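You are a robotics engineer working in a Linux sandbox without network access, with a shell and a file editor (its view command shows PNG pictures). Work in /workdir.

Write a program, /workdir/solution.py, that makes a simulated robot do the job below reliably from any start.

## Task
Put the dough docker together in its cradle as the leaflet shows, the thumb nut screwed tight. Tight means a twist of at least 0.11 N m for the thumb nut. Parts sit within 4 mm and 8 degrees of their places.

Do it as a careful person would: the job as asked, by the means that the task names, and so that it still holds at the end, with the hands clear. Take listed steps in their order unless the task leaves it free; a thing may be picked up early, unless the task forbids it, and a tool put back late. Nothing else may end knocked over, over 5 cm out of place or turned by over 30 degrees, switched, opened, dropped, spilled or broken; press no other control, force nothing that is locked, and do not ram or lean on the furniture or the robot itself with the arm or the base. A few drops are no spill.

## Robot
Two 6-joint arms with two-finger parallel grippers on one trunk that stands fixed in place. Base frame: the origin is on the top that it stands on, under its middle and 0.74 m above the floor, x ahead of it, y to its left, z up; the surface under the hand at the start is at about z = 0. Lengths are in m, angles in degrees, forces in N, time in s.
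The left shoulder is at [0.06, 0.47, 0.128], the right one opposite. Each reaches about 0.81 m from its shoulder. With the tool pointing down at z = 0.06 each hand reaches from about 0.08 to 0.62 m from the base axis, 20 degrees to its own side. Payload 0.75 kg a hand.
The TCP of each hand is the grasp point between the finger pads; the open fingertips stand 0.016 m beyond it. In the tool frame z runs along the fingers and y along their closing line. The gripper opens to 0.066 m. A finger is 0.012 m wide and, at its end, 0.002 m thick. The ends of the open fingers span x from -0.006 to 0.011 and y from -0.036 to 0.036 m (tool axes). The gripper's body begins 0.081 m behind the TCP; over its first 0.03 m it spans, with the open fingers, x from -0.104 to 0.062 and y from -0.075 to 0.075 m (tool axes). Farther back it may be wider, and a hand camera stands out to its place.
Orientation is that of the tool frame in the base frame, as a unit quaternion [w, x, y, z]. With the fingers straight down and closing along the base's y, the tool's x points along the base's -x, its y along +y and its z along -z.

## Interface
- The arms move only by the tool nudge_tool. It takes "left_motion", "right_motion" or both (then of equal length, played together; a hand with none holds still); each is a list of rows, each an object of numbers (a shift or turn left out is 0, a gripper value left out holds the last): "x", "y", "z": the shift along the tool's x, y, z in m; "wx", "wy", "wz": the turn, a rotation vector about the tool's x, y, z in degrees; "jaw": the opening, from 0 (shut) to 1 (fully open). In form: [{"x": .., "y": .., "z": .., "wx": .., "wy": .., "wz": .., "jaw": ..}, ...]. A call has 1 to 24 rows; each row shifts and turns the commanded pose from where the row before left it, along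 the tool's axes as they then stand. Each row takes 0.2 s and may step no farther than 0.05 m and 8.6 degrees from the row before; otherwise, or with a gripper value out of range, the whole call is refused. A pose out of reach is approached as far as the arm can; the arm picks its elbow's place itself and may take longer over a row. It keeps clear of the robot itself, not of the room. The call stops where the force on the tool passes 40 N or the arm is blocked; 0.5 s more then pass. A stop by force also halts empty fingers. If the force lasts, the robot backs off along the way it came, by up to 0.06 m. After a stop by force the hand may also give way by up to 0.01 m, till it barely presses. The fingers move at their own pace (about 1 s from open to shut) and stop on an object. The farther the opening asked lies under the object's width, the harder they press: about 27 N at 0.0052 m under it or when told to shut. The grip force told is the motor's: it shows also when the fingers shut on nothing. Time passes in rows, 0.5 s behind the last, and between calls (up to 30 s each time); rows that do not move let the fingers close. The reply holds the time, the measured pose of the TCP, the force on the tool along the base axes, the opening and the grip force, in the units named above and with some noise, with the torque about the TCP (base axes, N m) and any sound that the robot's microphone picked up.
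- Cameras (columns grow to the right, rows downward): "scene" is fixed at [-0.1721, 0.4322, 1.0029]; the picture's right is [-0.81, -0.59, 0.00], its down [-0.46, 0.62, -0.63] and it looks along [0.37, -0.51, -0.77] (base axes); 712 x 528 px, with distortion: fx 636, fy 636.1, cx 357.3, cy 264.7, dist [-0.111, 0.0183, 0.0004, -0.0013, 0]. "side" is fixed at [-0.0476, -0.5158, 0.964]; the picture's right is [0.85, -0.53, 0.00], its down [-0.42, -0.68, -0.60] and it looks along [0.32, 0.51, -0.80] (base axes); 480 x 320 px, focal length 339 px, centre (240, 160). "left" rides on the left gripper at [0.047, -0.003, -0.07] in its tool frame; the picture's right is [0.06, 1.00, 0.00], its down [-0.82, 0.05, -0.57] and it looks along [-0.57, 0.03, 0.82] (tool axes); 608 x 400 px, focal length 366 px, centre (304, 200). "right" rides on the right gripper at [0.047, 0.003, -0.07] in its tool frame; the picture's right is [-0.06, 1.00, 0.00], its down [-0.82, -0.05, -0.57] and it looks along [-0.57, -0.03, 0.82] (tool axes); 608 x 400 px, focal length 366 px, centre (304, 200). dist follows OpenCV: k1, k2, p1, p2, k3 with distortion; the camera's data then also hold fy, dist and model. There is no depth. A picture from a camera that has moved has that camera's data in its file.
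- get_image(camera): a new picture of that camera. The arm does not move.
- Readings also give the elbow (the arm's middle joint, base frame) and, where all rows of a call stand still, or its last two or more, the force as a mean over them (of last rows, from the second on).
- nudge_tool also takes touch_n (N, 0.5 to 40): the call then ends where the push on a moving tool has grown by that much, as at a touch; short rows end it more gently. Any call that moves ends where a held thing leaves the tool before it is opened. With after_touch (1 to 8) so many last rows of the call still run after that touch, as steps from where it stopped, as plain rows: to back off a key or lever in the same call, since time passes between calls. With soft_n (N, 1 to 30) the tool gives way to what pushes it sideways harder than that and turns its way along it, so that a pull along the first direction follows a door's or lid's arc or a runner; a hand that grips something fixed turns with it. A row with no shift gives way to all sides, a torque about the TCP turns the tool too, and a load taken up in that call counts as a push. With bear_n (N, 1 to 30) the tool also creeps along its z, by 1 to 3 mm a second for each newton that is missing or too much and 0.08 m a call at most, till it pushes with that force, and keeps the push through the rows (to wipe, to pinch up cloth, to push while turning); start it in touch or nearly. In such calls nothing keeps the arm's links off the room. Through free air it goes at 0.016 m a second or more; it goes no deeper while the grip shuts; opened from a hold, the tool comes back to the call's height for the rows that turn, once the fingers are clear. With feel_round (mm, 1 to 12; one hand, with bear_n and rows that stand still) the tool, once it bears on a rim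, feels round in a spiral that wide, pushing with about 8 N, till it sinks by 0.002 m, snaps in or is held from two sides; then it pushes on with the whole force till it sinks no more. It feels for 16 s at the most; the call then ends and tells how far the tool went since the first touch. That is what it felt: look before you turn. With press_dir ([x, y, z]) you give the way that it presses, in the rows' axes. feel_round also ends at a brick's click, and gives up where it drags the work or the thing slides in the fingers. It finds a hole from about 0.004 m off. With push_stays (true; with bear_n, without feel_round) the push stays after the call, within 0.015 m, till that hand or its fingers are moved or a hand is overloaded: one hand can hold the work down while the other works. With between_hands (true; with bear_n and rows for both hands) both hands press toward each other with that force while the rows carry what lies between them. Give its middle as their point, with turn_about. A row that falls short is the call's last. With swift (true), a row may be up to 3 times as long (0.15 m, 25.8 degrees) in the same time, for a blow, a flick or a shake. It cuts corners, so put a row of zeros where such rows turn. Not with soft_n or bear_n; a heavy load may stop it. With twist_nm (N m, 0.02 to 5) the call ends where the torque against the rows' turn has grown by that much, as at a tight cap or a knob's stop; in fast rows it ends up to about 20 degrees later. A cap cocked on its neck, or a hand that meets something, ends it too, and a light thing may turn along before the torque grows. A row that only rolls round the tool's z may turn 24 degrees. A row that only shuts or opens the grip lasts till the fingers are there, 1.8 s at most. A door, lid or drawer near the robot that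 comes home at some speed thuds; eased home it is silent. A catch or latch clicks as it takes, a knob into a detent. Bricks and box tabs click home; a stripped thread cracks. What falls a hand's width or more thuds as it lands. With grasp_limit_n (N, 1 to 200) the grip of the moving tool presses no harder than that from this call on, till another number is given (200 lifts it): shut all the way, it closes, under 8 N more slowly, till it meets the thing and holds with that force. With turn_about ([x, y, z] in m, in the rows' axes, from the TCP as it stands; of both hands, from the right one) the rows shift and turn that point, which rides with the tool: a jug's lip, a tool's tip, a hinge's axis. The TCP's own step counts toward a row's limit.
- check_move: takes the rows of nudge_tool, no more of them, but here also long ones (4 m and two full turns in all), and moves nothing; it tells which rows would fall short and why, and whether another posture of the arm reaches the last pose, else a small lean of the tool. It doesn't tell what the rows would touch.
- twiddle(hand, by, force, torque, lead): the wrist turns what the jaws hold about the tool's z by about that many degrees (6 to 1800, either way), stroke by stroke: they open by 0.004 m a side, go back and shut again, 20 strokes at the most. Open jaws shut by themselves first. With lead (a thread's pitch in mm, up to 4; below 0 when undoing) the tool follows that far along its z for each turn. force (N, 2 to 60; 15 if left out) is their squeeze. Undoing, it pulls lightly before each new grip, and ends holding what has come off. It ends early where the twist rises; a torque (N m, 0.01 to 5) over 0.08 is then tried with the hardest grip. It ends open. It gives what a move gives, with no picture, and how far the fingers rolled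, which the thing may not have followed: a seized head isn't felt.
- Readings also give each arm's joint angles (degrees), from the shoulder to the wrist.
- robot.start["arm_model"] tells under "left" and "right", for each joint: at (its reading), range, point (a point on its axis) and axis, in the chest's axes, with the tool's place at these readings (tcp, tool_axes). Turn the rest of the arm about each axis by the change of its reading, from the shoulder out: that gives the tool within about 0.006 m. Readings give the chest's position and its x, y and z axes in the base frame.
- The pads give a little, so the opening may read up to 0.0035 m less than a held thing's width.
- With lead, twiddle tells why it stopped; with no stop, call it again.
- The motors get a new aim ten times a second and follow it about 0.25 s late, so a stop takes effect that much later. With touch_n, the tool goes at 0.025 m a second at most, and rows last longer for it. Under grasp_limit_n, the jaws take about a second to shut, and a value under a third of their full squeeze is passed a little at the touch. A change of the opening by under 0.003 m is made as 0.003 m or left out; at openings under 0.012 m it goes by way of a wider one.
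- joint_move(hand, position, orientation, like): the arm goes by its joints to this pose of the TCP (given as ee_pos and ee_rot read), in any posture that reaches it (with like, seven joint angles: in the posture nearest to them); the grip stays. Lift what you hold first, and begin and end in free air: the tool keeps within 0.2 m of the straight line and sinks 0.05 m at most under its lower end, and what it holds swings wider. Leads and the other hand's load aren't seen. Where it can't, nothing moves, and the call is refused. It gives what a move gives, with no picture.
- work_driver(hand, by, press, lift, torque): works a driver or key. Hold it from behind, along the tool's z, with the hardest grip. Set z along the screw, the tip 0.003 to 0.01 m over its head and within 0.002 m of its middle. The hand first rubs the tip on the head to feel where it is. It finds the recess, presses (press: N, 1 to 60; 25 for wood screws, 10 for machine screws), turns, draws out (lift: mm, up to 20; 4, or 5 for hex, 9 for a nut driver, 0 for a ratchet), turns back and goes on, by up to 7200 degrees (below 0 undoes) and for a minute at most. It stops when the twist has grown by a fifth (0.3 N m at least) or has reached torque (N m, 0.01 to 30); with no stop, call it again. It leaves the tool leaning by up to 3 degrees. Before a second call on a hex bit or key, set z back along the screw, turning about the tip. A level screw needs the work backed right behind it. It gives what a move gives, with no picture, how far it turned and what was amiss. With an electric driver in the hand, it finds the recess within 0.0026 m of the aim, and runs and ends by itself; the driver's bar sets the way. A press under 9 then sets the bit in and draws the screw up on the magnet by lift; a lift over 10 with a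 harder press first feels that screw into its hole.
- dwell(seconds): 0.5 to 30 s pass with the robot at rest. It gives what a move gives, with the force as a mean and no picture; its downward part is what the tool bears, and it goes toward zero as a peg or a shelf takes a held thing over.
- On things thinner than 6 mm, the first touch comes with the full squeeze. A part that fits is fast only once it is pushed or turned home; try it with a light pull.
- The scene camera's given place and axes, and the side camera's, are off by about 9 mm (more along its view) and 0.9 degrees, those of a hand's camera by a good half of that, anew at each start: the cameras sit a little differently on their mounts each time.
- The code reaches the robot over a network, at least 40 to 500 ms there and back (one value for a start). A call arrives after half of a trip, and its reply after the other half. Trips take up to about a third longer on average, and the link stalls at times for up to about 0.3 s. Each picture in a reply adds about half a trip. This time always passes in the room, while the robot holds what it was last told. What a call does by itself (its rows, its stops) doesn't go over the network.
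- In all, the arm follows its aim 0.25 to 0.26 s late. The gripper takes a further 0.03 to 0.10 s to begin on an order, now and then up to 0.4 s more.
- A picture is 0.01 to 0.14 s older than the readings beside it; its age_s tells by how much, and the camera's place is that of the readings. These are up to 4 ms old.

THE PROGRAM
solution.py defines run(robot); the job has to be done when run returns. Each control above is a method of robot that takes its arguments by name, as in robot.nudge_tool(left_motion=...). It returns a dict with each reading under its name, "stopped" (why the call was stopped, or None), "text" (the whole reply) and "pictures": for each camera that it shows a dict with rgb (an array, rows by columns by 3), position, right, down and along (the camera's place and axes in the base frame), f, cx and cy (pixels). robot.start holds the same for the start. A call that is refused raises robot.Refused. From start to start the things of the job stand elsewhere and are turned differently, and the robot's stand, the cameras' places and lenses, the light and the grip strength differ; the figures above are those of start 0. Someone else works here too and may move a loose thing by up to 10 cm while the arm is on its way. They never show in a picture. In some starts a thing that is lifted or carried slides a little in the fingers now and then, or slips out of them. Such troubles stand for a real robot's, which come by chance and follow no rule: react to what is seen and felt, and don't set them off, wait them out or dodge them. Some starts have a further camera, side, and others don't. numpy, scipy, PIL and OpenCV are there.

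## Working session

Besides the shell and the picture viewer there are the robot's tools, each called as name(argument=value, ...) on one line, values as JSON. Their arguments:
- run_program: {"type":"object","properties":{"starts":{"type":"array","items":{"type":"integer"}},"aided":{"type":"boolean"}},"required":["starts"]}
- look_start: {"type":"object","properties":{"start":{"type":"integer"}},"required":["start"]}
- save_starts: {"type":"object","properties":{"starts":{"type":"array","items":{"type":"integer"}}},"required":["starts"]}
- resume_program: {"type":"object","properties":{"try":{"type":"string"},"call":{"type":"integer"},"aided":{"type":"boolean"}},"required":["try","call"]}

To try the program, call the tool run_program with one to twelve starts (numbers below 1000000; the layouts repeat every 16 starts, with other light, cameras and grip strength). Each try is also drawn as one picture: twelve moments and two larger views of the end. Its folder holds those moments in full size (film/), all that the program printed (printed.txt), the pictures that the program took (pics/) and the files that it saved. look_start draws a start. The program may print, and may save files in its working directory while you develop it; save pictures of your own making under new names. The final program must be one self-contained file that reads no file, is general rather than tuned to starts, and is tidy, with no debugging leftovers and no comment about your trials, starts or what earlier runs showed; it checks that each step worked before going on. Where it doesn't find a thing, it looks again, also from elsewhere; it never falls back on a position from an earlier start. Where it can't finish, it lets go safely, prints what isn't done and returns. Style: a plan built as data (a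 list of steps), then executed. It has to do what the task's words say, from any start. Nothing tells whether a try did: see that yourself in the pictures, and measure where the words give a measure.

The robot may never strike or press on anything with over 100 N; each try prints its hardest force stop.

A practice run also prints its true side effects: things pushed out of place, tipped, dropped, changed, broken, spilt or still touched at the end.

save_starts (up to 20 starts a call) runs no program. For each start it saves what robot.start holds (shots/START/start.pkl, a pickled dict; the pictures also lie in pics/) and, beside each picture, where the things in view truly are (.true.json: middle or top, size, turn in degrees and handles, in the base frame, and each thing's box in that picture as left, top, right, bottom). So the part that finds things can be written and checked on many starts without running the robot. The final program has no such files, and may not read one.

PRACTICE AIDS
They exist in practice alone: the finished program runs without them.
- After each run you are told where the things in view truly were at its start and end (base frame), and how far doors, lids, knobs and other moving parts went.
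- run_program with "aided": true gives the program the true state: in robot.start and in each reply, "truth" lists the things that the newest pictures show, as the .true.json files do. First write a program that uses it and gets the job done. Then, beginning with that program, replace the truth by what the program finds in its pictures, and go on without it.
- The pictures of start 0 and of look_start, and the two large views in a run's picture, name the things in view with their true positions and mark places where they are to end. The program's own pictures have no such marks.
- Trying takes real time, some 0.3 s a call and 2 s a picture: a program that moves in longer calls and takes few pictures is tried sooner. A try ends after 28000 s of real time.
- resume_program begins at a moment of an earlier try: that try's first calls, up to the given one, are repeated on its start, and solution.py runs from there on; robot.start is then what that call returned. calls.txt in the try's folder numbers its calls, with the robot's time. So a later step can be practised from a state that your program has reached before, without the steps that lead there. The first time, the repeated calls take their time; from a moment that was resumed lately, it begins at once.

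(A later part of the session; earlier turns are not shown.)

```bash
cd /workdir; cat > mont.py <<'EOF'
import sys
from PIL import Image, ImageDraw
def mont(files,out,cols=2,scale=1.0,rot=0,crop=None):
    ims=[]
    for f in files:
        im=Image.open(f).convert('RGB')
        if crop: im=im.crop(crop)
        if rot: im=im.rotate(rot,expand=True)
        if scale!=1: im=im.resize((int(im.width*scale),int(im.height*scale)),Image.LANCZOS)
        ImageDraw.Draw(im).text((3,3),f.split('/')[-1],fill=(255,255,0))
        ims.append(im)
    w=max(i.width for i in ims);h=max(i.height for i in ims)
    rows=(len(ims)+cols-1)//cols
    M=Image.new('RGB',(w*cols,h*rows))
    for k,i in enumerate(ims): M.paste(i,((k%cols)*w,(k//cols)*h))
    M.save(out)
if __name__=='__main__':
    import argparse
    a=argparse.ArgumentParser();a.add_argument('files',nargs='+');a.add_argument('-o',default='v/m.png');a.add_argument('-c',type=int,default=2);a.add_argument('-s',type=float,default=1);a.add_argument('-r',type=float,default=0);a.add_argument('--crop',type=int,nargs=4)
    x=a.parse_args();mont(x.files,x.o,x.c,x.s,x.r,x.crop)
EOF
python3 mont.py runs/002_start0/pics/0{04,07,09,11}_right.png -r 180 -s 1.5
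```

```text
(no output)
```

View /workdir/v/m.png

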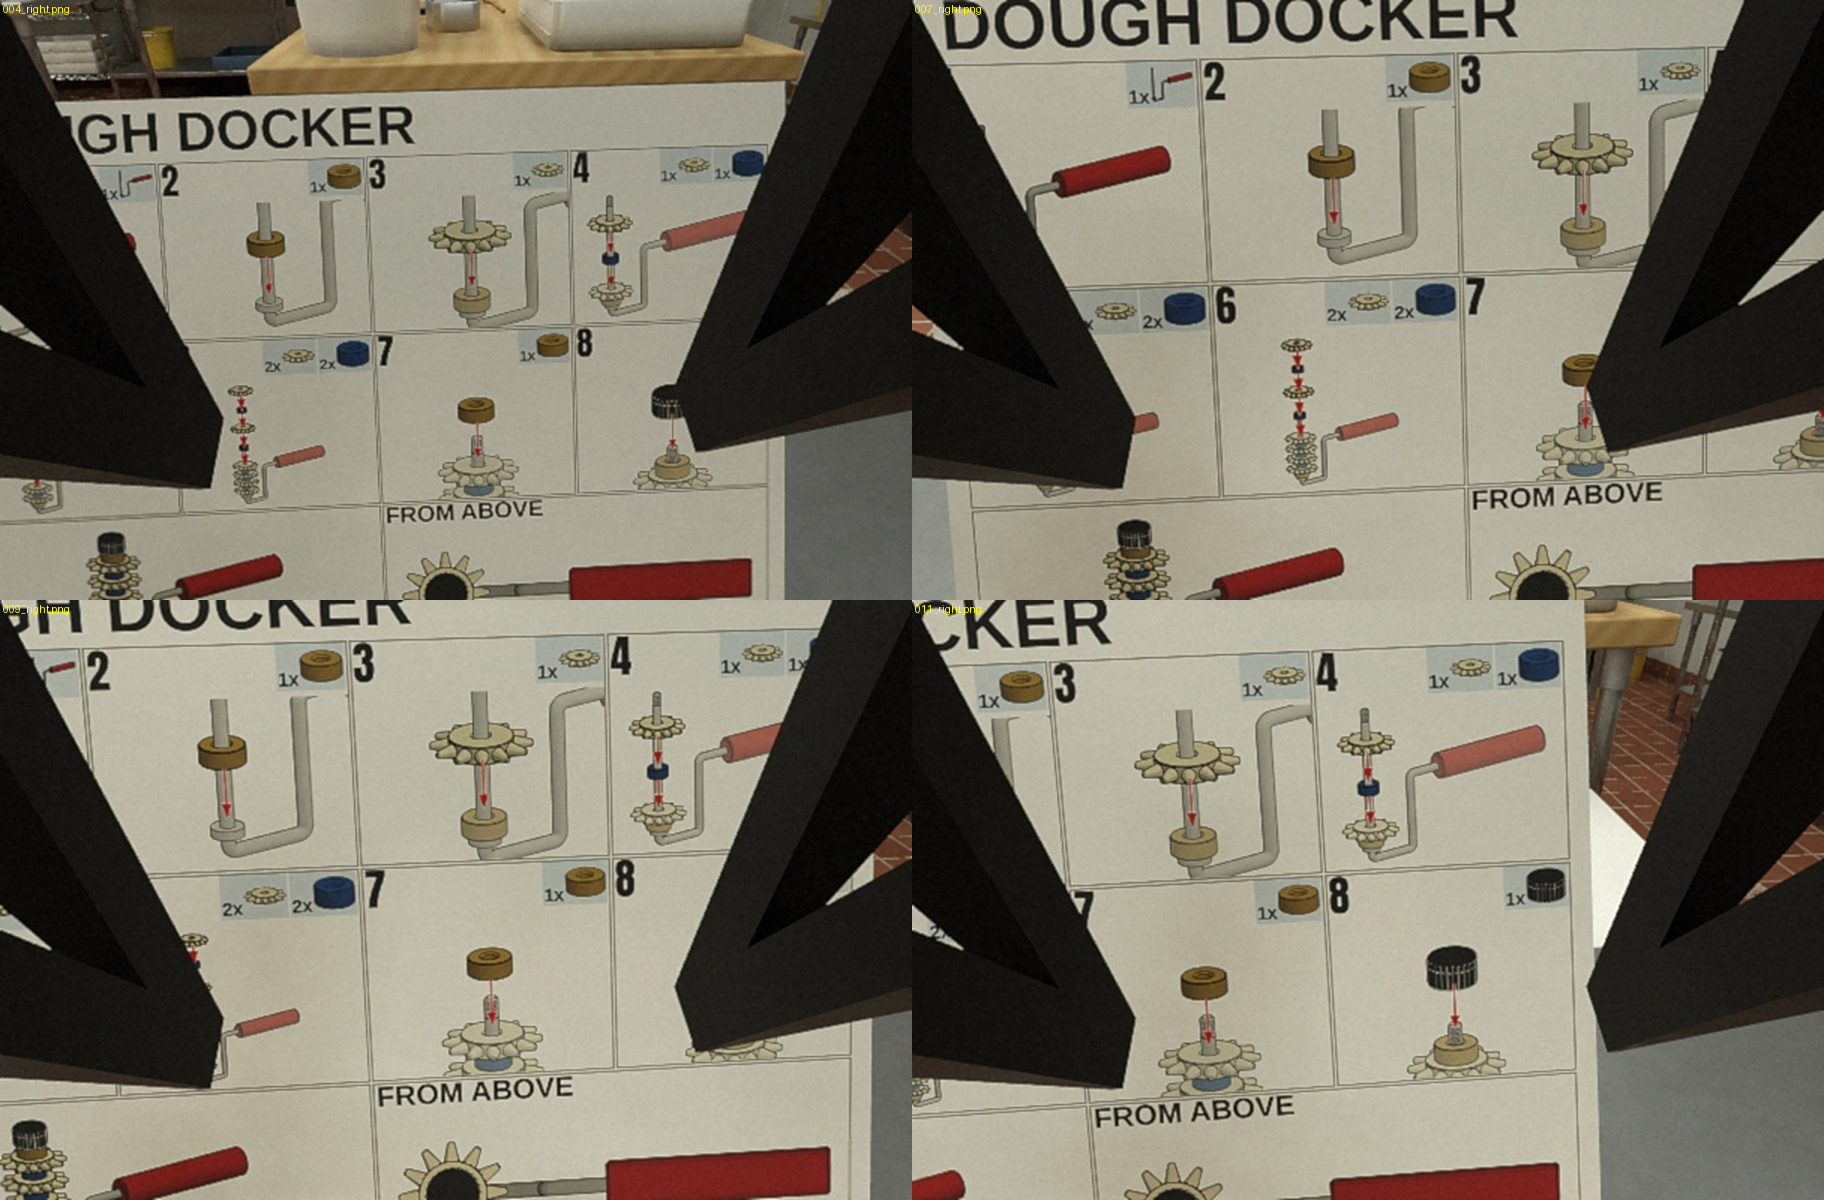

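```bash
cd /workdir; cat > dev.py <<'EOF'
import numpy as np, pickle, cv2
from scipy.spatial.transform import Rotation as Rot
np.set_printoptions(precision=4,suppress=True,linewidth=160)
def q2R(q): return Rot.from_quat([q[1],q[2],q[3],q[0]]).as_matrix()
def R2q(R):
    q=Rot.from_matrix(R).as_quat(); return [float(q[3]),float(q[0]),float(q[1]),float(q[2])]
DOWN=np.diag([-1.,1,-1])
def ori(yaw=0,pitch=0):
    return Rot.from_euler('z',yaw,degrees=True).as_matrix()@Rot.from_euler('y',-pitch,degrees=True).as_matrix()@DOWN
class Dev:
    def __init__(s,robot):
        s.r=robot; s.last=robot.start; s.log=[('start',{},robot.start)]; s.cmd={}
    def call(s,name,**k):
        r=getattr(s.r,name)(**k)
        s.log.append((name,k,r))
        if 'right_ee_pos' in r: s.last=r
        return r
    def save(s): pickle.dump(s.log,open('log.pkl','wb'))
    def pose(s,h): return np.array(s.last[h+'_ee_pos']),q2R(s.last[h+'_ee_rot'])
    def jm(s,h,p,R):
        r=s.call('joint_move',hand=h,position=list(map(float,p)),orientation=R2q(R)); s.cmd[h]=(np.array(p,float),R); return r
    def rows(s,h,p,R,step=0.03,n=None):
        p0,R0=s.cmd[h]; rv=Rot.from_matrix(R0.T@R).as_rotvec()
        n=n or int(max(1,np.ceil(np.linalg.norm(p-p0)/step),np.ceil(np.degrees(np.linalg.norm(rv))/7)))
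        out=[]
        for i in range(n):
            Ri=R0@Rot.from_rotvec(rv*i/n).as_matrix(); d=Ri.T@(p-p0)/n; w=np.degrees(rv)/n
            out.append(dict(zip(('x','y','z','wx','wy','wz'),map(float,[*d,*w]))))
        return out
    def mv(s,h,p,R=None,step=0.03,n=None,**k):
        R=s.cmd[h][1] if R is None else R; p=np.array(p,float)
        rows=s.rows(h,p,R,step,n)
        for i in range(0,len(rows),24):
            r=s.call('nudge_tool',**{h+'_motion':rows[i:i+24]},**k)
            if r['stopped']: print('STOPPED',r['stopped']); break
        s.cmd[h]=(p,R); return r
    def settle(s,h,p,R,n=2):
        p=np.array(p,float)
        for i in range(n):
            pm,Rm=s.pose(h); pc,Rc=s.cmd[h]
            s.mv(h,pc+p-pm,R@Rm.T@Rc)
    def goto(s,h,p,R,n=2):
        s.mv(h,p,R); s.settle(h,p,R,n)
    def jaw(s,h,j,**k): return s.call('nudge_tool',**{h+'_motion':[{'jaw':float(j)}]},**k)
    def pic(s,c): return s.call('get_image',camera=c)
    def show(s,h,tag=''):
        p,R=s.pose(h); pc,Rc=s.cmd[h]
        print(tag,'t',s.last['t'],'p',p,'err mm',np.round((p-pc)*1e3,1),'rot',np.round(Rot.from_matrix(R@Rc.T).as_rotvec(degrees=True),1),'F',s.last[h+'_wrist_force'],'w',s.last[h+'_grip_width'],s.last[h+'_gripper_force'],'q',s.last[h+'_joint angles'])
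EOF
cat > solution.py <<'EOF'
import sys; sys.path.insert(0,'/workdir')
from dev import *
def run(robot):
    d=Dev(robot); h='right'
    try:
        ax=np.array([0.231,-0.14,0.176])
        d.jm(h,ax+[0,0,0.10],ori(60)); d.show(h)
        r=d.pic(h); print(r.keys())
        for yaw in (60,0):
          for dz in (0.06,0.03):
            d.goto(h,ax+[0,0,dz],ori(yaw)); d.show(h); d.pic(h)
        d.goto(h,ax+[0,0,0.06],ori(90)); d.show(h); d.pic(h)
        d.goto(h,ax+[0.0,-0.06,0.0],ori(90,25)); d.show(h); d.pic(h)
        d.goto(h,ax+[0.03,-0.09,-0.08],ori(90,35)); d.show(h); d.pic(h)
        d.goto(h,ax+[0.03,-0.09,0.05],ori(60,0)); d.show(h)
        for p in [(0.216,-0.236),(0.318,-0.349),(0.397,-0.214),(0.136,-0.032)]:
            d.goto(h,(*p,0.23),ori(45),0); 
            d.goto(h,(*p,0.10),ori(45),1); d.show(h); d.pic(h)
            d.goto(h,(*p,0.05),ori(45),1); d.show(h); d.pic(h)
            d.goto(h,(*p,0.23),ori(45),0)
        d.goto(h,ax+[0,0,0.06],ori(60)); d.show(h)
        for v in ([1,0,0],[-1,0,0],[0,1,0],[0,-1,0],[0,0,-1],[0,0,1]):
            print(v)
            for i in range(8):
                d.mv(h,d.cmd[h][0]+np.array(v)*0.001); d.show(h)
    finally: d.save()
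EOF
```

```text
(no output)
```

run_program(starts=[0], aided=true)

```text
start 0: the program ran to its end; ended at 135 s after 116 calls; force stops 0; side effects: none; picture: runs/003_start0/film.png
truly, at the start (base frame, m): end bush middle [0.136, -0.032, 0.005], turned 54.0 degrees; pin wheel middle [0.156, 0.085, 0.017], turned 90.0 degrees; wheel spacer middle [0.132, -0.276, 0.005], turned -88.0 degrees; pin wheel middle [0.305, 0.065, 0.019], turned -69.0 degrees; wheel spacer middle [0.229, -0.062, 0.019], turned -172.0 degrees; pin wheel middle [0.444, 0.086, 0.019], turned -80.0 degrees; wheel spacer middle [0.216, -0.236, 0.019], turned -42.0 degrees; pin wheel middle [0.191, -0.341, 0.019], turned -128.0 degrees; wheel spacer middle [0.381, -0.294, 0.019], turned -92.0 degrees; pin wheel middle [0.318, -0.349, 0.019], turned -60.0 degrees; wheel spacer middle [0.438, -0.006, 0.019], turned -124.0 degrees; pin wheel middle [0.449, -0.327, 0.019], turned 86.0 degrees; end bush middle [0.365, -0.023, 0.019], turned 29.0 degrees; thumb nut middle [0.397, -0.214, 0.023], turned -86.0 degrees; docker frame middle [0.331, -0.14, 0.095], turned -90.0 degrees; napkin middle [0.311, -0.608, 0.02], its own corners [[0.301, -0.514, 0.0], [0.172, -0.622, 0.023], [0.398, -0.751, 0.0], [0.419, -0.629, 0.005]], 40% lying open
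truly, at the end (base frame, m): end bush middle [0.136, -0.032, 0.005], turned 54.0 degrees; pin wheel middle [0.129, 0.085, 0.005], turned 90.0 degrees; wheel spacer middle [0.132, -0.276, 0.005], turned -88.0 degrees; pin wheel middle [0.305, 0.065, 0.019], turned -69.0 degrees; wheel spacer middle [0.229, -0.062, 0.019], turned -172.0 degrees; pin wheel middle [0.444, 0.086, 0.019], turned -80.0 degrees; wheel spacer middle [0.216, -0.236, 0.019], turned -42.0 degrees; pin wheel middle [0.191, -0.341, 0.019], turned -128.0 degrees; wheel spacer middle [0.381, -0.294, 0.019], turned -92.0 degrees; pin wheel middle [0.318, -0.349, 0.019], turned -60.0 degrees; wheel spacer middle [0.438, -0.006, 0.019], turned -124.0 degrees; pin wheel middle [0.449, -0.327, 0.019], turned 86.0 degrees; end bush middle [0.365, -0.023, 0.019], turned 29.0 degrees; thumb nut middle [0.397, -0.214, 0.023], turned -86.0 degrees; docker frame middle [0.331, -0.14, 0.095], turned -90.0 degrees; docker board middle [0.305, -0.14, 0.054], turned -90.0 degrees
]
[0, 0, -1]
 t 119.1 p [ 0.2328 -0.1379  0.2382] err mm [-1.4  3.4 -7.6] rot [-1.5  0.8 -0.2] F [1.3, 2.1, 1.6] w 0.066 0.0 q [62.5, 2.7, 0.0, 84.8, 0.1, 92.3, 2.6]
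 t 120.2 p [ 0.2328 -0.1384  0.2371] err mm [-1.4  2.9 -7.7] rot [-1.5  0.8 -0.2] F [1.0, 2.1, 1.3] w 0.066 0.1 q [62.5, 2.7, 0.0, 85.1, 0.1, 92.0, 2.6]
 t 121.2 p [ 0.2327 -0.1386  0.2357] err mm [-1.5  2.7 -8.1] rot [-1.5  0.8 -0.2] F [1.1, 3.4, 0.9] w 0.066 0.0 q [62.4, 2.6, 0.0, 85.4, 0.1, 91.8, 2.6]
 t 122.3 p [ 0.2327 -0.1387  0.2357] err mm [-1.5  2.6 -7.1] rot [-1.5  0.8 -0.2] F [0.6, 2.3, 1.4] w 0.066 0.0 q [62.4, 2.6, 0.0, 85.4, 0.1, 91.8, 2.6]
 t 123.3 p [ 0.2331 -0.1386  0.2347] err mm [-1.1  2.7 -7.1] rot [-1.5  0.8 -0.2] F [0.6, 2.1, 0.9] w 0.066 0.1 q [62.4, 2.6, 0.0, 85.7, 0.1, 91.5, 2.5]
 t 124.3 p [ 0.2333 -0.1382  0.2344] err mm [-0.9  3.1 -6.4] rot [-1.4  0.8 -0.2] F [0.8, 2.0, 1.1] w 0.066 0.0 q [62.4, 2.5, 0.0, 85.7, 0.1, 91.3, 2.5]
 t 125.4 p [ 0.2329 -0.1386  0.2322] err mm [-1.3  2.7 -7.6] rot [-1.5  0.7 -0.2] F [1.6, 3.2, 2.0] w 0.066 0.1 q [62.4, 2.5, 0.0, 86.2, 0.1, 91.0, 2.5]
 t 126.4 p [ 0.233  -0.1384  0.2321] err mm [-1.2  2.9 -6.7] rot [-1.4  0.8 -0.2] F [0.8, 1.3, 0.8] w 0.066 0.1 q [62.4, 2.5, 0.0, 86.2, 0.1, 90.8, 2.5]
[0, 0, 1]
 t 127.5 p [ 0.233  -0.1385  0.232 ] err mm [-1.2  2.8 -7.8] rot [-1.4  0.8 -0.2] F [0.3, 1.6, 0.2] w 0.066 0.0 q [62.4, 2.5, 0.0, 86.2, 0.1, 90.8, 2.5]
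 t 128.5 p [ 0.2328 -0.1391  0.232 ] err mm [-1.4  2.2 -8.8] rot [-1.5  0.8 -0.3] F [0.1, 0.5, -0.2] w 0.066 0.1 q [62.4, 2.5, 0.0, 86.3, 0.1, 91.0, 2.5]
 t 129.6 p [ 0.2326 -0.1395  0.232 ] err mm [-1.6  1.8 -9.8] rot [-1.7  1.  -0.3] F [-0.3, 0.3, -0.4] w 0.066 0.0 q [62.4, 2.5, 0.0, 86.3, 0.1, 91.2, 2.5]
 t 130.6 p [ 0.2322 -0.1404  0.2322] err mm [ -2.    0.9 -10.6] rot [-1.8  1.1 -0.2] F [0.8, 0.0, -0.1] w 0.066 0.0 q [62.4, 2.5, 0.0, 86.2, 0.1, 91.4, 2.5]
 t 131.7 p [ 0.2319 -0.1409  0.2324] err mm [ -2.3   0.4 -11.4] rot [-2.1  1.1 -0.3] F [-1.3, -0.2, -0.9] w 0.066 0.0 q [62.4, 2.4, 0.0, 86.2, 0.1, 91.6, 2.5]
 t 132.7 p [ 0.232  -0.1409  0.2327] err mm [ -2.2   0.4 -12.1] rot [-2.1  1.1 -0.3] F [-0.8, 0.0, -0.9] w 0.066 0.0 q [62.4, 2.4, 0.0, 86.2, 0.1, 91.7, 2.5]
 t 133.8 p [ 0.2319 -0.1413  0.2341] err mm [ -2.3   0.  -11.7] rot [-2.1  1.1 -0.3] F [-0.8, -0.4, -0.3] w 0.066 0.0 q [62.4, 2.4, 0.0, 85.9, 0.1, 91.9, 2.5]
 t 134.8 p [ 0.2319 -0.1412  0.235 ] err mm [ -2.3   0.1 -11.8] rot [-2.1  1.1 -0.3] F [0.1, -0.7, -0.9] w 0.066 0.0 q [62.4, 2.4, 0.0, 85.8, 0.1, 92.1, 2.5]
```

```bash
cd /workdir; ls runs; cat runs/003*/printed.txt; ls runs/003*/pics
```

```text
002_start0
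003_start0
 t 1.9 p [ 0.2304 -0.1433  0.2684] err mm [-0.6 -3.3 -7.6] rot [-1.1  0.5 -0.6] F [-1.7, -2.0, -1.5] w 0.066 0.1 q [62.5, 3.2, 0.0, 78.4, 0.0, 99.8, 3.0]
dict_keys(['stopped', 'text', 'taken', 'truth', 'pictures'])
 t 5.8 p [ 0.2312 -0.1416  0.2339] err mm [  2.8  -0.6 -11.2] rot [-1.8  0.8 -0.4] F [1.7, 0.4, -0.1] w 0.066 0.0 q [62.5, 2.5, 0.0, 85.9, 0.0, 92.3, 2.4]
 t 9.7 p [ 0.2303 -0.1409  0.2032] err mm [ 1.3 -2.1 -7.1] rot [-1.2  0.5  0. ] F [0.6, 0.2, -0.5] w 0.066 0.2 q [62.6, 2.7, 0.0, 91.5, 0.1, 86.4, 2.6]
 t 14.9 p [ 0.231  -0.1386  0.2339] err mm [ -1.8  -0.8 -12.1] rot [-1.9  1.   0.1] F [-0.3, 0.8, -1.8] w 0.066 0.0 q [62.6, 2.8, 0.0, 85.5, 0.1, 92.0, 62.8]
 t 18.8 p [ 0.2306 -0.1417  0.2033] err mm [-1.4 -2.6 -9.8] rot [-1.8  0.9 -0.1] F [-0.3, -0.4, -0.8] w 0.066 0.1 q [62.6, 2.8, 0.0, 91.4, -0.1, 86.8, 62.5]
 t 24.9 p [ 0.2308 -0.1384  0.2347] err mm [ -1.2  -1.  -12.6] rot [-1.9  1.1 -0.1] F [-0.2, -0.8, -1.1] w 0.066 0.1 q [62.6, 2.7, 0.0, 85.4, 0.1, 92.1, -27.9]
 t 29.1 p [ 0.2311 -0.2015  0.1751] err mm [-1.8 -2.  -5.7] rot [-0.7  0.8  0.3] F [0.1, -0.5, -0.2] w 0.066 0.1 q [47.1, -18.7, 0.0, 123.2, 19.8, 58.0, -50.7]
 t 33.4 p [ 0.2601 -0.2305  0.0945] err mm [-4.3 -0.8 -3.3] rot [-0.7  0.5  0.2] F [-1.0, 0.4, 0.5] w 0.066 0.0 q [31.8, -12.4, 0.0, 138.3, 45.0, 43.9, -88.6]
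 t 38.4 p [ 0.2621 -0.2273  0.2257] err mm [-0.  -1.1 -6.6] rot [-1.1  0.7 -0.1] F [0.0, 1.4, 0.1] w 0.066 0.0 q [50.1, -8.4, 0.0, 99.9, 0.2, 88.2, -9.9]
 t 42.7 p [ 0.2157 -0.2364  0.0986] err mm [ 0.  -1.6 -1. ] rot [-0.4  0.1 -0. ] F [-0.2, 0.4, 0.9] w 0.066 0.0 q [56.3, -8.7, 0.0, 125.4, 0.1, 63.5, 11.3]
 t 45.5 p [ 0.2155 -0.237   0.0481] err mm [-1.3 -2.1 -1. ] rot [-0.3  0.2 -0.3] F [0.4, 0.3, 1.0] w 0.066 0.1 q [56.3, -3.1, 0.0, 130.7, 0.0, 52.8, 11.3]
 t 53.2 p [ 0.3169 -0.3483  0.0979] err mm [-2.8  1.4 -1. ] rot [-0.4  0.4  0.1] F [0.2, 0.8, 0.0] w 0.066 0.0 q [25.4, -7.8, 0.0, 124.7, -0.1, 63.5, -19.7]
 t 56.0 p [ 0.3171 -0.3483  0.0485] err mm [-1.9  1.2 -0.3] rot [-0.4  0.3  0.1] F [0.6, -0.6, 0.2] w 0.066 0.0 q [25.4, -2.5, 0.0, 129.8, -0.1, 53.0, -19.8]
 t 63.7 p [ 0.3959 -0.2158  0.0967] err mm [-1.7 -3.3 -5.1] rot [-0.7  0.8  0.1] F [0.8, 0.4, 0.3] w 0.066 0.1 q [37.2, 16.4, 0.0, 93.6, -0.1, 70.7, -7.9]
 t 66.5 p [ 0.3979 -0.2191  0.0456] err mm [  2.1 -10.1  -2.7] rot [-1.   0.4 -0.6] F [-2.3, -6.6, 4.7] w 0.0653 0.0 q [36.8, 20.3, 0.0, 98.3, -0.4, 62.2, -7.8]
 t 75.2 p [ 0.136  -0.033   0.0953] err mm [ 0.1 -1.1 -6.2] rot [-1.1  0.  -0.3] F [0.9, 1.7, 0.6] w 0.066 0.1 q [80.2, 20.4, 0.0, 87.7, -0.2, 72.5, 35.7]
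 t 78.1 p [ 0.1347 -0.0322  0.0466] err mm [-1.4 -1.2 -5.3] rot [-1.   0.1 -0.4] F [0.7, 0.3, 0.9] w 0.066 0.1 q [80.2, 23.9, 0.0, 92.2, 0.2, 64.3, 35.1]
 t 84.6 p [ 0.2305 -0.1412  0.2348] err mm [ -3.7   0.1 -12. ] rot [-2.3  1.2  0.3] F [-0.8, -0.2, -1.0] w 0.066 0.0 q [62.6, 2.4, 0.0, 85.8, 0.1, 92.3, 2.2]
[1, 0, 0]
 t 85.6 p [ 0.2316 -0.1413  0.2361] err mm [ -3.6   0.  -10.7] rot [-2.1  1.1  0.3] F [-0.4, -1.3, -1.0] w 0.066 0.0 q [62.4, 2.4, 0.0, 85.6, 0.1, 92.3, 2.0]
 t 86.7 p [ 0.2318 -0.1412  0.2363] err mm [ -4.4   0.1 -10.5] rot [-2.1  1.1  0.3] F [-0.6, -0.9, -0.3] w 0.066 0.0 q [62.4, 2.4, 0.0, 85.5, 0.1, 92.3, 2.0]
 t 87.7 p [ 0.2336 -0.1415  0.2372] err mm [-3.6 -0.2 -9.6] rot [-1.9  1.   0. ] F [-1.3, -1.2, -1.5] w 0.066 0.0 q [62.1, 2.4, 0.0, 85.4, 0.1, 92.3, 2.0]
 t 88.8 p [ 0.234  -0.1413  0.2379] err mm [-4.2  0.  -8.9] rot [-1.8  1.   0. ] F [-0.5, -1.4, -2.2] w 0.066 0.0 q [62.1, 2.4, 0.0, 85.2, 0.1, 92.3, 2.0]
 t 89.8 p [ 0.2356 -0.142   0.238 ] err mm [-3.6 -0.7 -8.8] rot [-1.7  1.  -0.1] F [-0.5, -2.1, -1.8] w 0.066 0.1 q [61.8, 2.4, 0.0, 85.2, 0.1, 92.3, 1.9]
 t 90.9 p [ 0.2365 -0.1419  0.2391] err mm [-3.7 -0.6 -7.7] rot [-1.5  0.8 -0.2] F [-1.1, -1.5, -1.8] w 0.066 0.0 q [61.7, 2.4, 0.0, 85.0, 0.1, 92.4, 1.8]
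 t 91.9 p [ 0.2371 -0.1417  0.2398] err mm [-4.1 -0.4 -7. ] rot [-1.5  0.7 -0.1] F [-0.7, -1.8, -1.2] w 0.066 0.1 q [61.6, 2.4, 0.0, 84.9, 0.1, 92.4, 1.7]
 t 92.9 p [ 0.2377 -0.1414  0.2409] err mm [-4.5 -0.1 -5.9] rot [-1.4  0.8 -0.1] F [-1.9, -2.1, -1.2] w 0.066 0.1 q [61.5, 2.4, 0.0, 84.7, 0.1, 92.5, 1.5]
[-1, 0, 0]
 t 94.0 p [ 0.238  -0.1413  0.241 ] err mm [-3.2  0.  -5.8] rot [-1.4  0.8 -0.1] F [-1.1, -1.7, -0.6] w 0.066 0.1 q [61.5, 2.4, 0.0, 84.6, 0.1, 92.5, 1.5]
 t 95.0 p [ 0.2381 -0.1413  0.2411] err mm [-2.1  0.  -5.7] rot [-1.4  0.8 -0.1] F [-1.1, -0.2, 0.2] w 0.066 0.1 q [61.5, 2.4, 0.0, 84.6, 0.1, 92.5, 1.5]
 t 96.1 p [ 0.2381 -0.1412  0.2411] err mm [-1.1  0.1 -5.7] rot [-1.4  0.8 -0.1] F [-1.3, -0.5, -0.7] w 0.066 0.0 q [61.5, 2.4, 0.0, 84.6, 0.1, 92.5, 1.5]
 t 97.1 p [ 0.2382 -0.1411  0.2411] err mm [-0.   0.2 -5.7] rot [-1.3  0.7 -0.1] F [0.1, 0.2, 0.2] w 0.066 0.2 q [61.5, 2.5, 0.0, 84.6, 0.1, 92.4, 1.5]
 t 98.2 p [ 0.2382 -0.1411  0.2411] err mm [ 1.   0.2 -5.7] rot [-1.3  0.7 -0.3] F [0.2, 0.2, 0.0] w 0.066 0.1 q [61.5, 2.5, 0.0, 84.6, 0.1, 92.4, 1.7]
 t 99.2 p [ 0.2381 -0.1409  0.241 ] err mm [ 1.9  0.4 -5.8] rot [-1.3  0.7 -0.3] F [1.1, 1.1, 1.2] w 0.066 0.1 q [61.5, 2.4, 0.0, 84.6, 0.1, 92.4, 1.7]
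 t 100.3 p [ 0.2364 -0.1404  0.2405] err mm [ 1.2  0.9 -6.3] rot [-1.3  0.7 -0.3] F [1.5, 2.4, 1.5] w 0.066 0.0 q [61.8, 2.4, 0.0, 84.7, 0.1, 92.4, 2.0]
 t 101.3 p [ 0.2363 -0.1405  0.2404] err mm [ 2.1  0.8 -6.4] rot [-1.4  0.8 -0.3] F [1.3, 1.2, 0.5] w 0.066 0.0 q [61.8, 2.4, 0.0, 84.7, 0.1, 92.3, 2.0]
[0, 1, 0]
 t 102.4 p [ 0.2352 -0.1401  0.2404] err mm [ 1.   0.2 -6.4] rot [-1.4  0.8 -0.3] F [0.8, 0.2, 0.2] w 0.066 0.0 q [62.0, 2.4, 0.0, 84.8, 0.1, 92.3, 2.2]
 t 103.4 p [ 0.2351 -0.1401  0.2404] err mm [ 0.9 -0.8 -6.4] rot [-1.4  0.8 -0.3] F [0.3, 0.4, 0.2] w 0.066 0.0 q [62.0, 2.4, 0.0, 84.8, 0.1, 92.3, 2.2]
 t 104.5 p [ 0.2349 -0.14    0.2405] err mm [ 0.7 -1.7 -6.3] rot [-1.4  0.8 -0.3] F [-0.3, -0.4, -0.3] w 0.066 0.1 q [62.0, 2.4, 0.0, 84.8, 0.1, 92.4, 2.3]
 t 105.5 p [ 0.2344 -0.1396  0.2405] err mm [ 0.2 -2.3 -6.3] rot [-1.4  0.8 -0.3] F [-1.0, -1.2, -0.8] w 0.066 0.0 q [62.2, 2.4, 0.0, 84.7, 0.1, 92.4, 2.4]
 t 106.5 p [ 0.234  -0.1392  0.2407] err mm [-0.2 -2.9 -6.1] rot [-1.4  0.8 -0.3] F [-1.2, -2.0, -1.3] w 0.066 0.0 q [62.2, 2.5, 0.0, 84.5, 0.1, 92.5, 2.4]
 t 107.6 p [ 0.2341 -0.138   0.2412] err mm [-0.1 -2.7 -5.6] rot [-1.4  0.8 -0.3] F [-0.9, -2.3, -1.6] w 0.066 0.0 q [62.3, 2.7, 0.0, 84.3, 0.1, 92.6, 2.5]
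 t 108.7 p [ 0.234  -0.137   0.2412] err mm [-0.2 -2.7 -5.6] rot [-1.4  0.8 -0.3] F [-1.2, -3.2, -1.3] w 0.066 0.0 q [62.4, 2.8, 0.0, 84.1, 0.1, 92.6, 2.6]
 t 109.7 p [ 0.2338 -0.1366  0.2405] err mm [-0.4 -3.3 -6.3] rot [-1.4  0.8 -0.3] F [-2.2, -2.4, -1.1] w 0.066 0.0 q [62.4, 3.0, 0.0, 84.0, 0.1, 92.6, 2.6]
[0, -1, 0]
 t 110.7 p [ 0.2339 -0.1363  0.2408] err mm [-0.3 -2.  -6. ] rot [-1.4  0.8 -0.3] F [-1.2, -1.6, -1.9] w 0.066 0.1 q [62.4, 3.0, 0.0, 84.0, 0.1, 92.6, 2.6]
 t 111.8 p [ 0.2339 -0.1362  0.2409] err mm [-0.3 -0.9 -5.9] rot [-1.4  0.8 -0.3] F [0.3, -0.7, -0.3] w 0.066 0.1 q [62.5, 3.0, 0.0, 83.9, 0.1, 92.6, 2.6]
 t 112.8 p [ 0.2339 -0.1361  0.241 ] err mm [-0.3  0.2 -5.8] rot [-1.4  0.8 -0.3] F [-0.2, 0.2, -0.6] w 0.066 0.1 q [62.5, 3.0, 0.0, 83.9, 0.1, 92.6, 2.6]
 t 113.9 p [ 0.2339 -0.1362  0.2409] err mm [-0.3  1.1 -5.9] rot [-1.3  0.7 -0.2] F [1.0, 0.4, 0.8] w 0.066 0.1 q [62.5, 3.0, 0.0, 83.9, 0.1, 92.5, 2.6]
 t 114.9 p [ 0.2339 -0.1362  0.2406] err mm [-0.3  2.1 -6.2] rot [-1.3  0.7 -0.2] F [0.7, 1.2, 1.1] w 0.066 0.0 q [62.5, 3.0, 0.0, 84.0, 0.1, 92.5, 2.6]
 t 116.0 p [ 0.2338 -0.1363  0.2405] err mm [-0.4  3.  -6.3] rot [-1.3  0.7 -0.2] F [1.3, 1.0, 0.4] w 0.066 0.0 q [62.5, 3.0, 0.0, 84.1, 0.1, 92.5, 2.6]
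 t 117.0 p [ 0.2334 -0.1371  0.2382] err mm [-0.8  3.2 -8.6] rot [-1.5  0.8 -0.2] F [1.7, 2.0, 1.5] w 0.066 0.1 q [62.5, 2.9, 0.0, 84.5, 0.1, 92.3, 2.6]
 t 118.1 p [ 0.2329 -0.1378  0.2383] err mm [-1.3  3.5 -8.5] rot [-1.5  0.8 -0.2] F [1.7, 2.6, 1.3] w 0.066 0.1 q [62.5, 2.7, 0.0, 84.7, 0.1, 92.3, 2.6]
[0, 0, -1]
 t 119.1 p [ 0.2328 -0.1379  0.2382] err mm [-1.4  3.4 -7.6] rot [-1.5  0.8 -0.2] F [1.3, 2.1, 1.6] w 0.066 0.0 q [62.5, 2.7, 0.0, 84.8, 0.1, 92.3, 2.6]
 t 120.2 p [ 0.2328 -0.1384  0.2371] err mm [-1.4  2.9 -7.7] rot [-1.5  0.8 -0.2] F [1.0, 2.1, 1.3] w 0.066 0.1 q [62.5, 2.7, 0.0, 85.1, 0.1, 92.0, 2.6]
 t 121.2 p [ 0.2327 -0.1386  0.2357] err mm [-1.5  2.7 -8.1] rot [-1.5  0.8 -0.2] F [1.1, 3.4, 0.9] w 0.066 0.0 q [62.4, 2.6, 0.0, 85.4, 0.1, 91.8, 2.6]
 t 122.3 p [ 0.2327 -0.1387  0.2357] err mm [-1.5  2.6 -7.1] rot [-1.5  0.8 -0.2] F [0.6, 2.3, 1.4] w 0.066 0.0 q [62.4, 2.6, 0.0, 85.4, 0.1, 91.8, 2.6]
 t 123.3 p [ 0.2331 -0.1386  0.2347] err mm [-1.1  2.7 -7.1] rot [-1.5  0.8 -0.2] F [0.6, 2.1, 0.9] w 0.066 0.1 q [62.4, 2.6, 0.0, 85.7, 0.1, 91.5, 2.5]
 t 124.3 p [ 0.2333 -0.1382  0.2344] err mm [-0.9  3.1 -6.4] rot [-1.4  0.8 -0.2] F [0.8, 2.0, 1.1] w 0.066 0.0 q [62.4, 2.5, 0.0, 85.7, 0.1, 91.3, 2.5]
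 t 125.4 p [ 0.2329 -0.1386  0.2322] err mm [-1.3  2.7 -7.6] rot [-1.5  0.7 -0.2] F [1.6, 3.2, 2.0] w 0.066 0.1 q [62.4, 2.5, 0.0, 86.2, 0.1, 91.0, 2.5]
 t 126.4 p [ 0.233  -0.1384  0.2321] err mm [-1.2  2.9 -6.7] rot [-1.4  0.8 -0.2] F [0.8, 1.3, 0.8] w 0.066 0.1 q [62.4, 2.5, 0.0, 86.2, 0.1, 90.8, 2.5]
[0, 0, 1]
 t 127.5 p [ 0.233  -0.1385  0.232 ] err mm [-1.2  2.8 -7.8] rot [-1.4  0.8 -0.2] F [0.3, 1.6, 0.2] w 0.066 0.0 q [62.4, 2.5, 0.0, 86.2, 0.1, 90.8, 2.5]
 t 128.5 p [ 0.2328 -0.1391  0.232 ] err mm [-1.4  2.2 -8.8] rot [-1.5  0.8 -0.3] F [0.1, 0.5, -0.2] w 0.066 0.1 q [62.4, 2.5, 0.0, 86.3, 0.1, 91.0, 2.5]
 t 129.6 p [ 0.2326 -0.1395  0.232 ] err mm [-1.6  1.8 -9.8] rot [-1.7  1.  -0.3] F [-0.3, 0.3, -0.4] w 0.066 0.0 q [62.4, 2.5, 0.0, 86.3, 0.1, 91.2, 2.5]
 t 130.6 p [ 0.2322 -0.1404  0.2322] err mm [ -2.    0.9 -10.6] rot [-1.8  1.1 -0.2] F [0.8, 0.0, -0.1] w 0.066 0.0 q [62.4, 2.5, 0.0, 86.2, 0.1, 91.4, 2.5]
 t 131.7 p [ 0.2319 -0.1409  0.2324] err mm [ -2.3   0.4 -11.4] rot [-2.1  1.1 -0.3] F [-1.3, -0.2, -0.9] w 0.066 0.0 q [62.4, 2.4, 0.0, 86.2, 0.1, 91.6, 2.5]
 t 132.7 p [ 0.232  -0.1409  0.2327] err mm [ -2.2   0.4 -12.1] rot [-2.1  1.1 -0.3] F [-0.8, 0.0, -0.9] w 0.066 0.0 q [62.4, 2.4, 0.0, 86.2, 0.1, 91.7, 2.5]
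 t 133.8 p [ 0.2319 -0.1413  0.2341] err mm [ -2.3   0.  -11.7] rot [-2.1  1.1 -0.3] F [-0.8, -0.4, -0.3] w 0.066 0.0 q [62.4, 2.4, 0.0, 85.9, 0.1, 91.9, 2.5]
 t 134.8 p [ 0.2319 -0.1412  0.235 ] err mm [ -2.3   0.1 -11.8] rot [-2.1  1.1 -0.3] F [0.1, -0.7, -0.9] w 0.066 0.0 q [62.4, 2.4, 0.0, 85.8, 0.1, 92.1, 2.5]
000_left.json
000_left.png
000_right.json
000_right.png
000_scene.json
000_scene.png
000_side.json
000_side.png
002_right.json
002_right.png
007_right.json
007_right.png
011_right.json
011_right.png
016_right.json
016_right.png
021_right.json
021_right.png
026_right.json
026_right.png
031_right.json
031_right.png
035_right.json
035_right.png
044_right.json
044_right.png
047_right.json
047_right.png
053_right.json
053_right.png
057_right.json
057_right.png
063_right.json
063_right.png
067_right.json
067_right.png
074_right.json
074_right.png
077_right.json
077_right.png
```

```bash
cd /workdir; python3 mont.py runs/003_start0/pics/0{02,07,11,16,21,26,31,35}_right.png -o v/m.png -c 3;  python3 mont.py runs/003_start0/pics/0{44,47,53,57,63,67,74,77}_right.png -o v/m2.png -c 3; cat runs/003_start0/pics/011_right.json
```

```text
{"position": [0.2044, -0.1797, 0.2743], "right": [-0.8341, 0.5517, 0.0057], "down": [0.4566, 0.6844, 0.5684], "along": [0.3097, 0.4766, -0.8228], "f": 366.1, "cx": 304.0, "cy": 200.0, "age_s": 0.04}
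```

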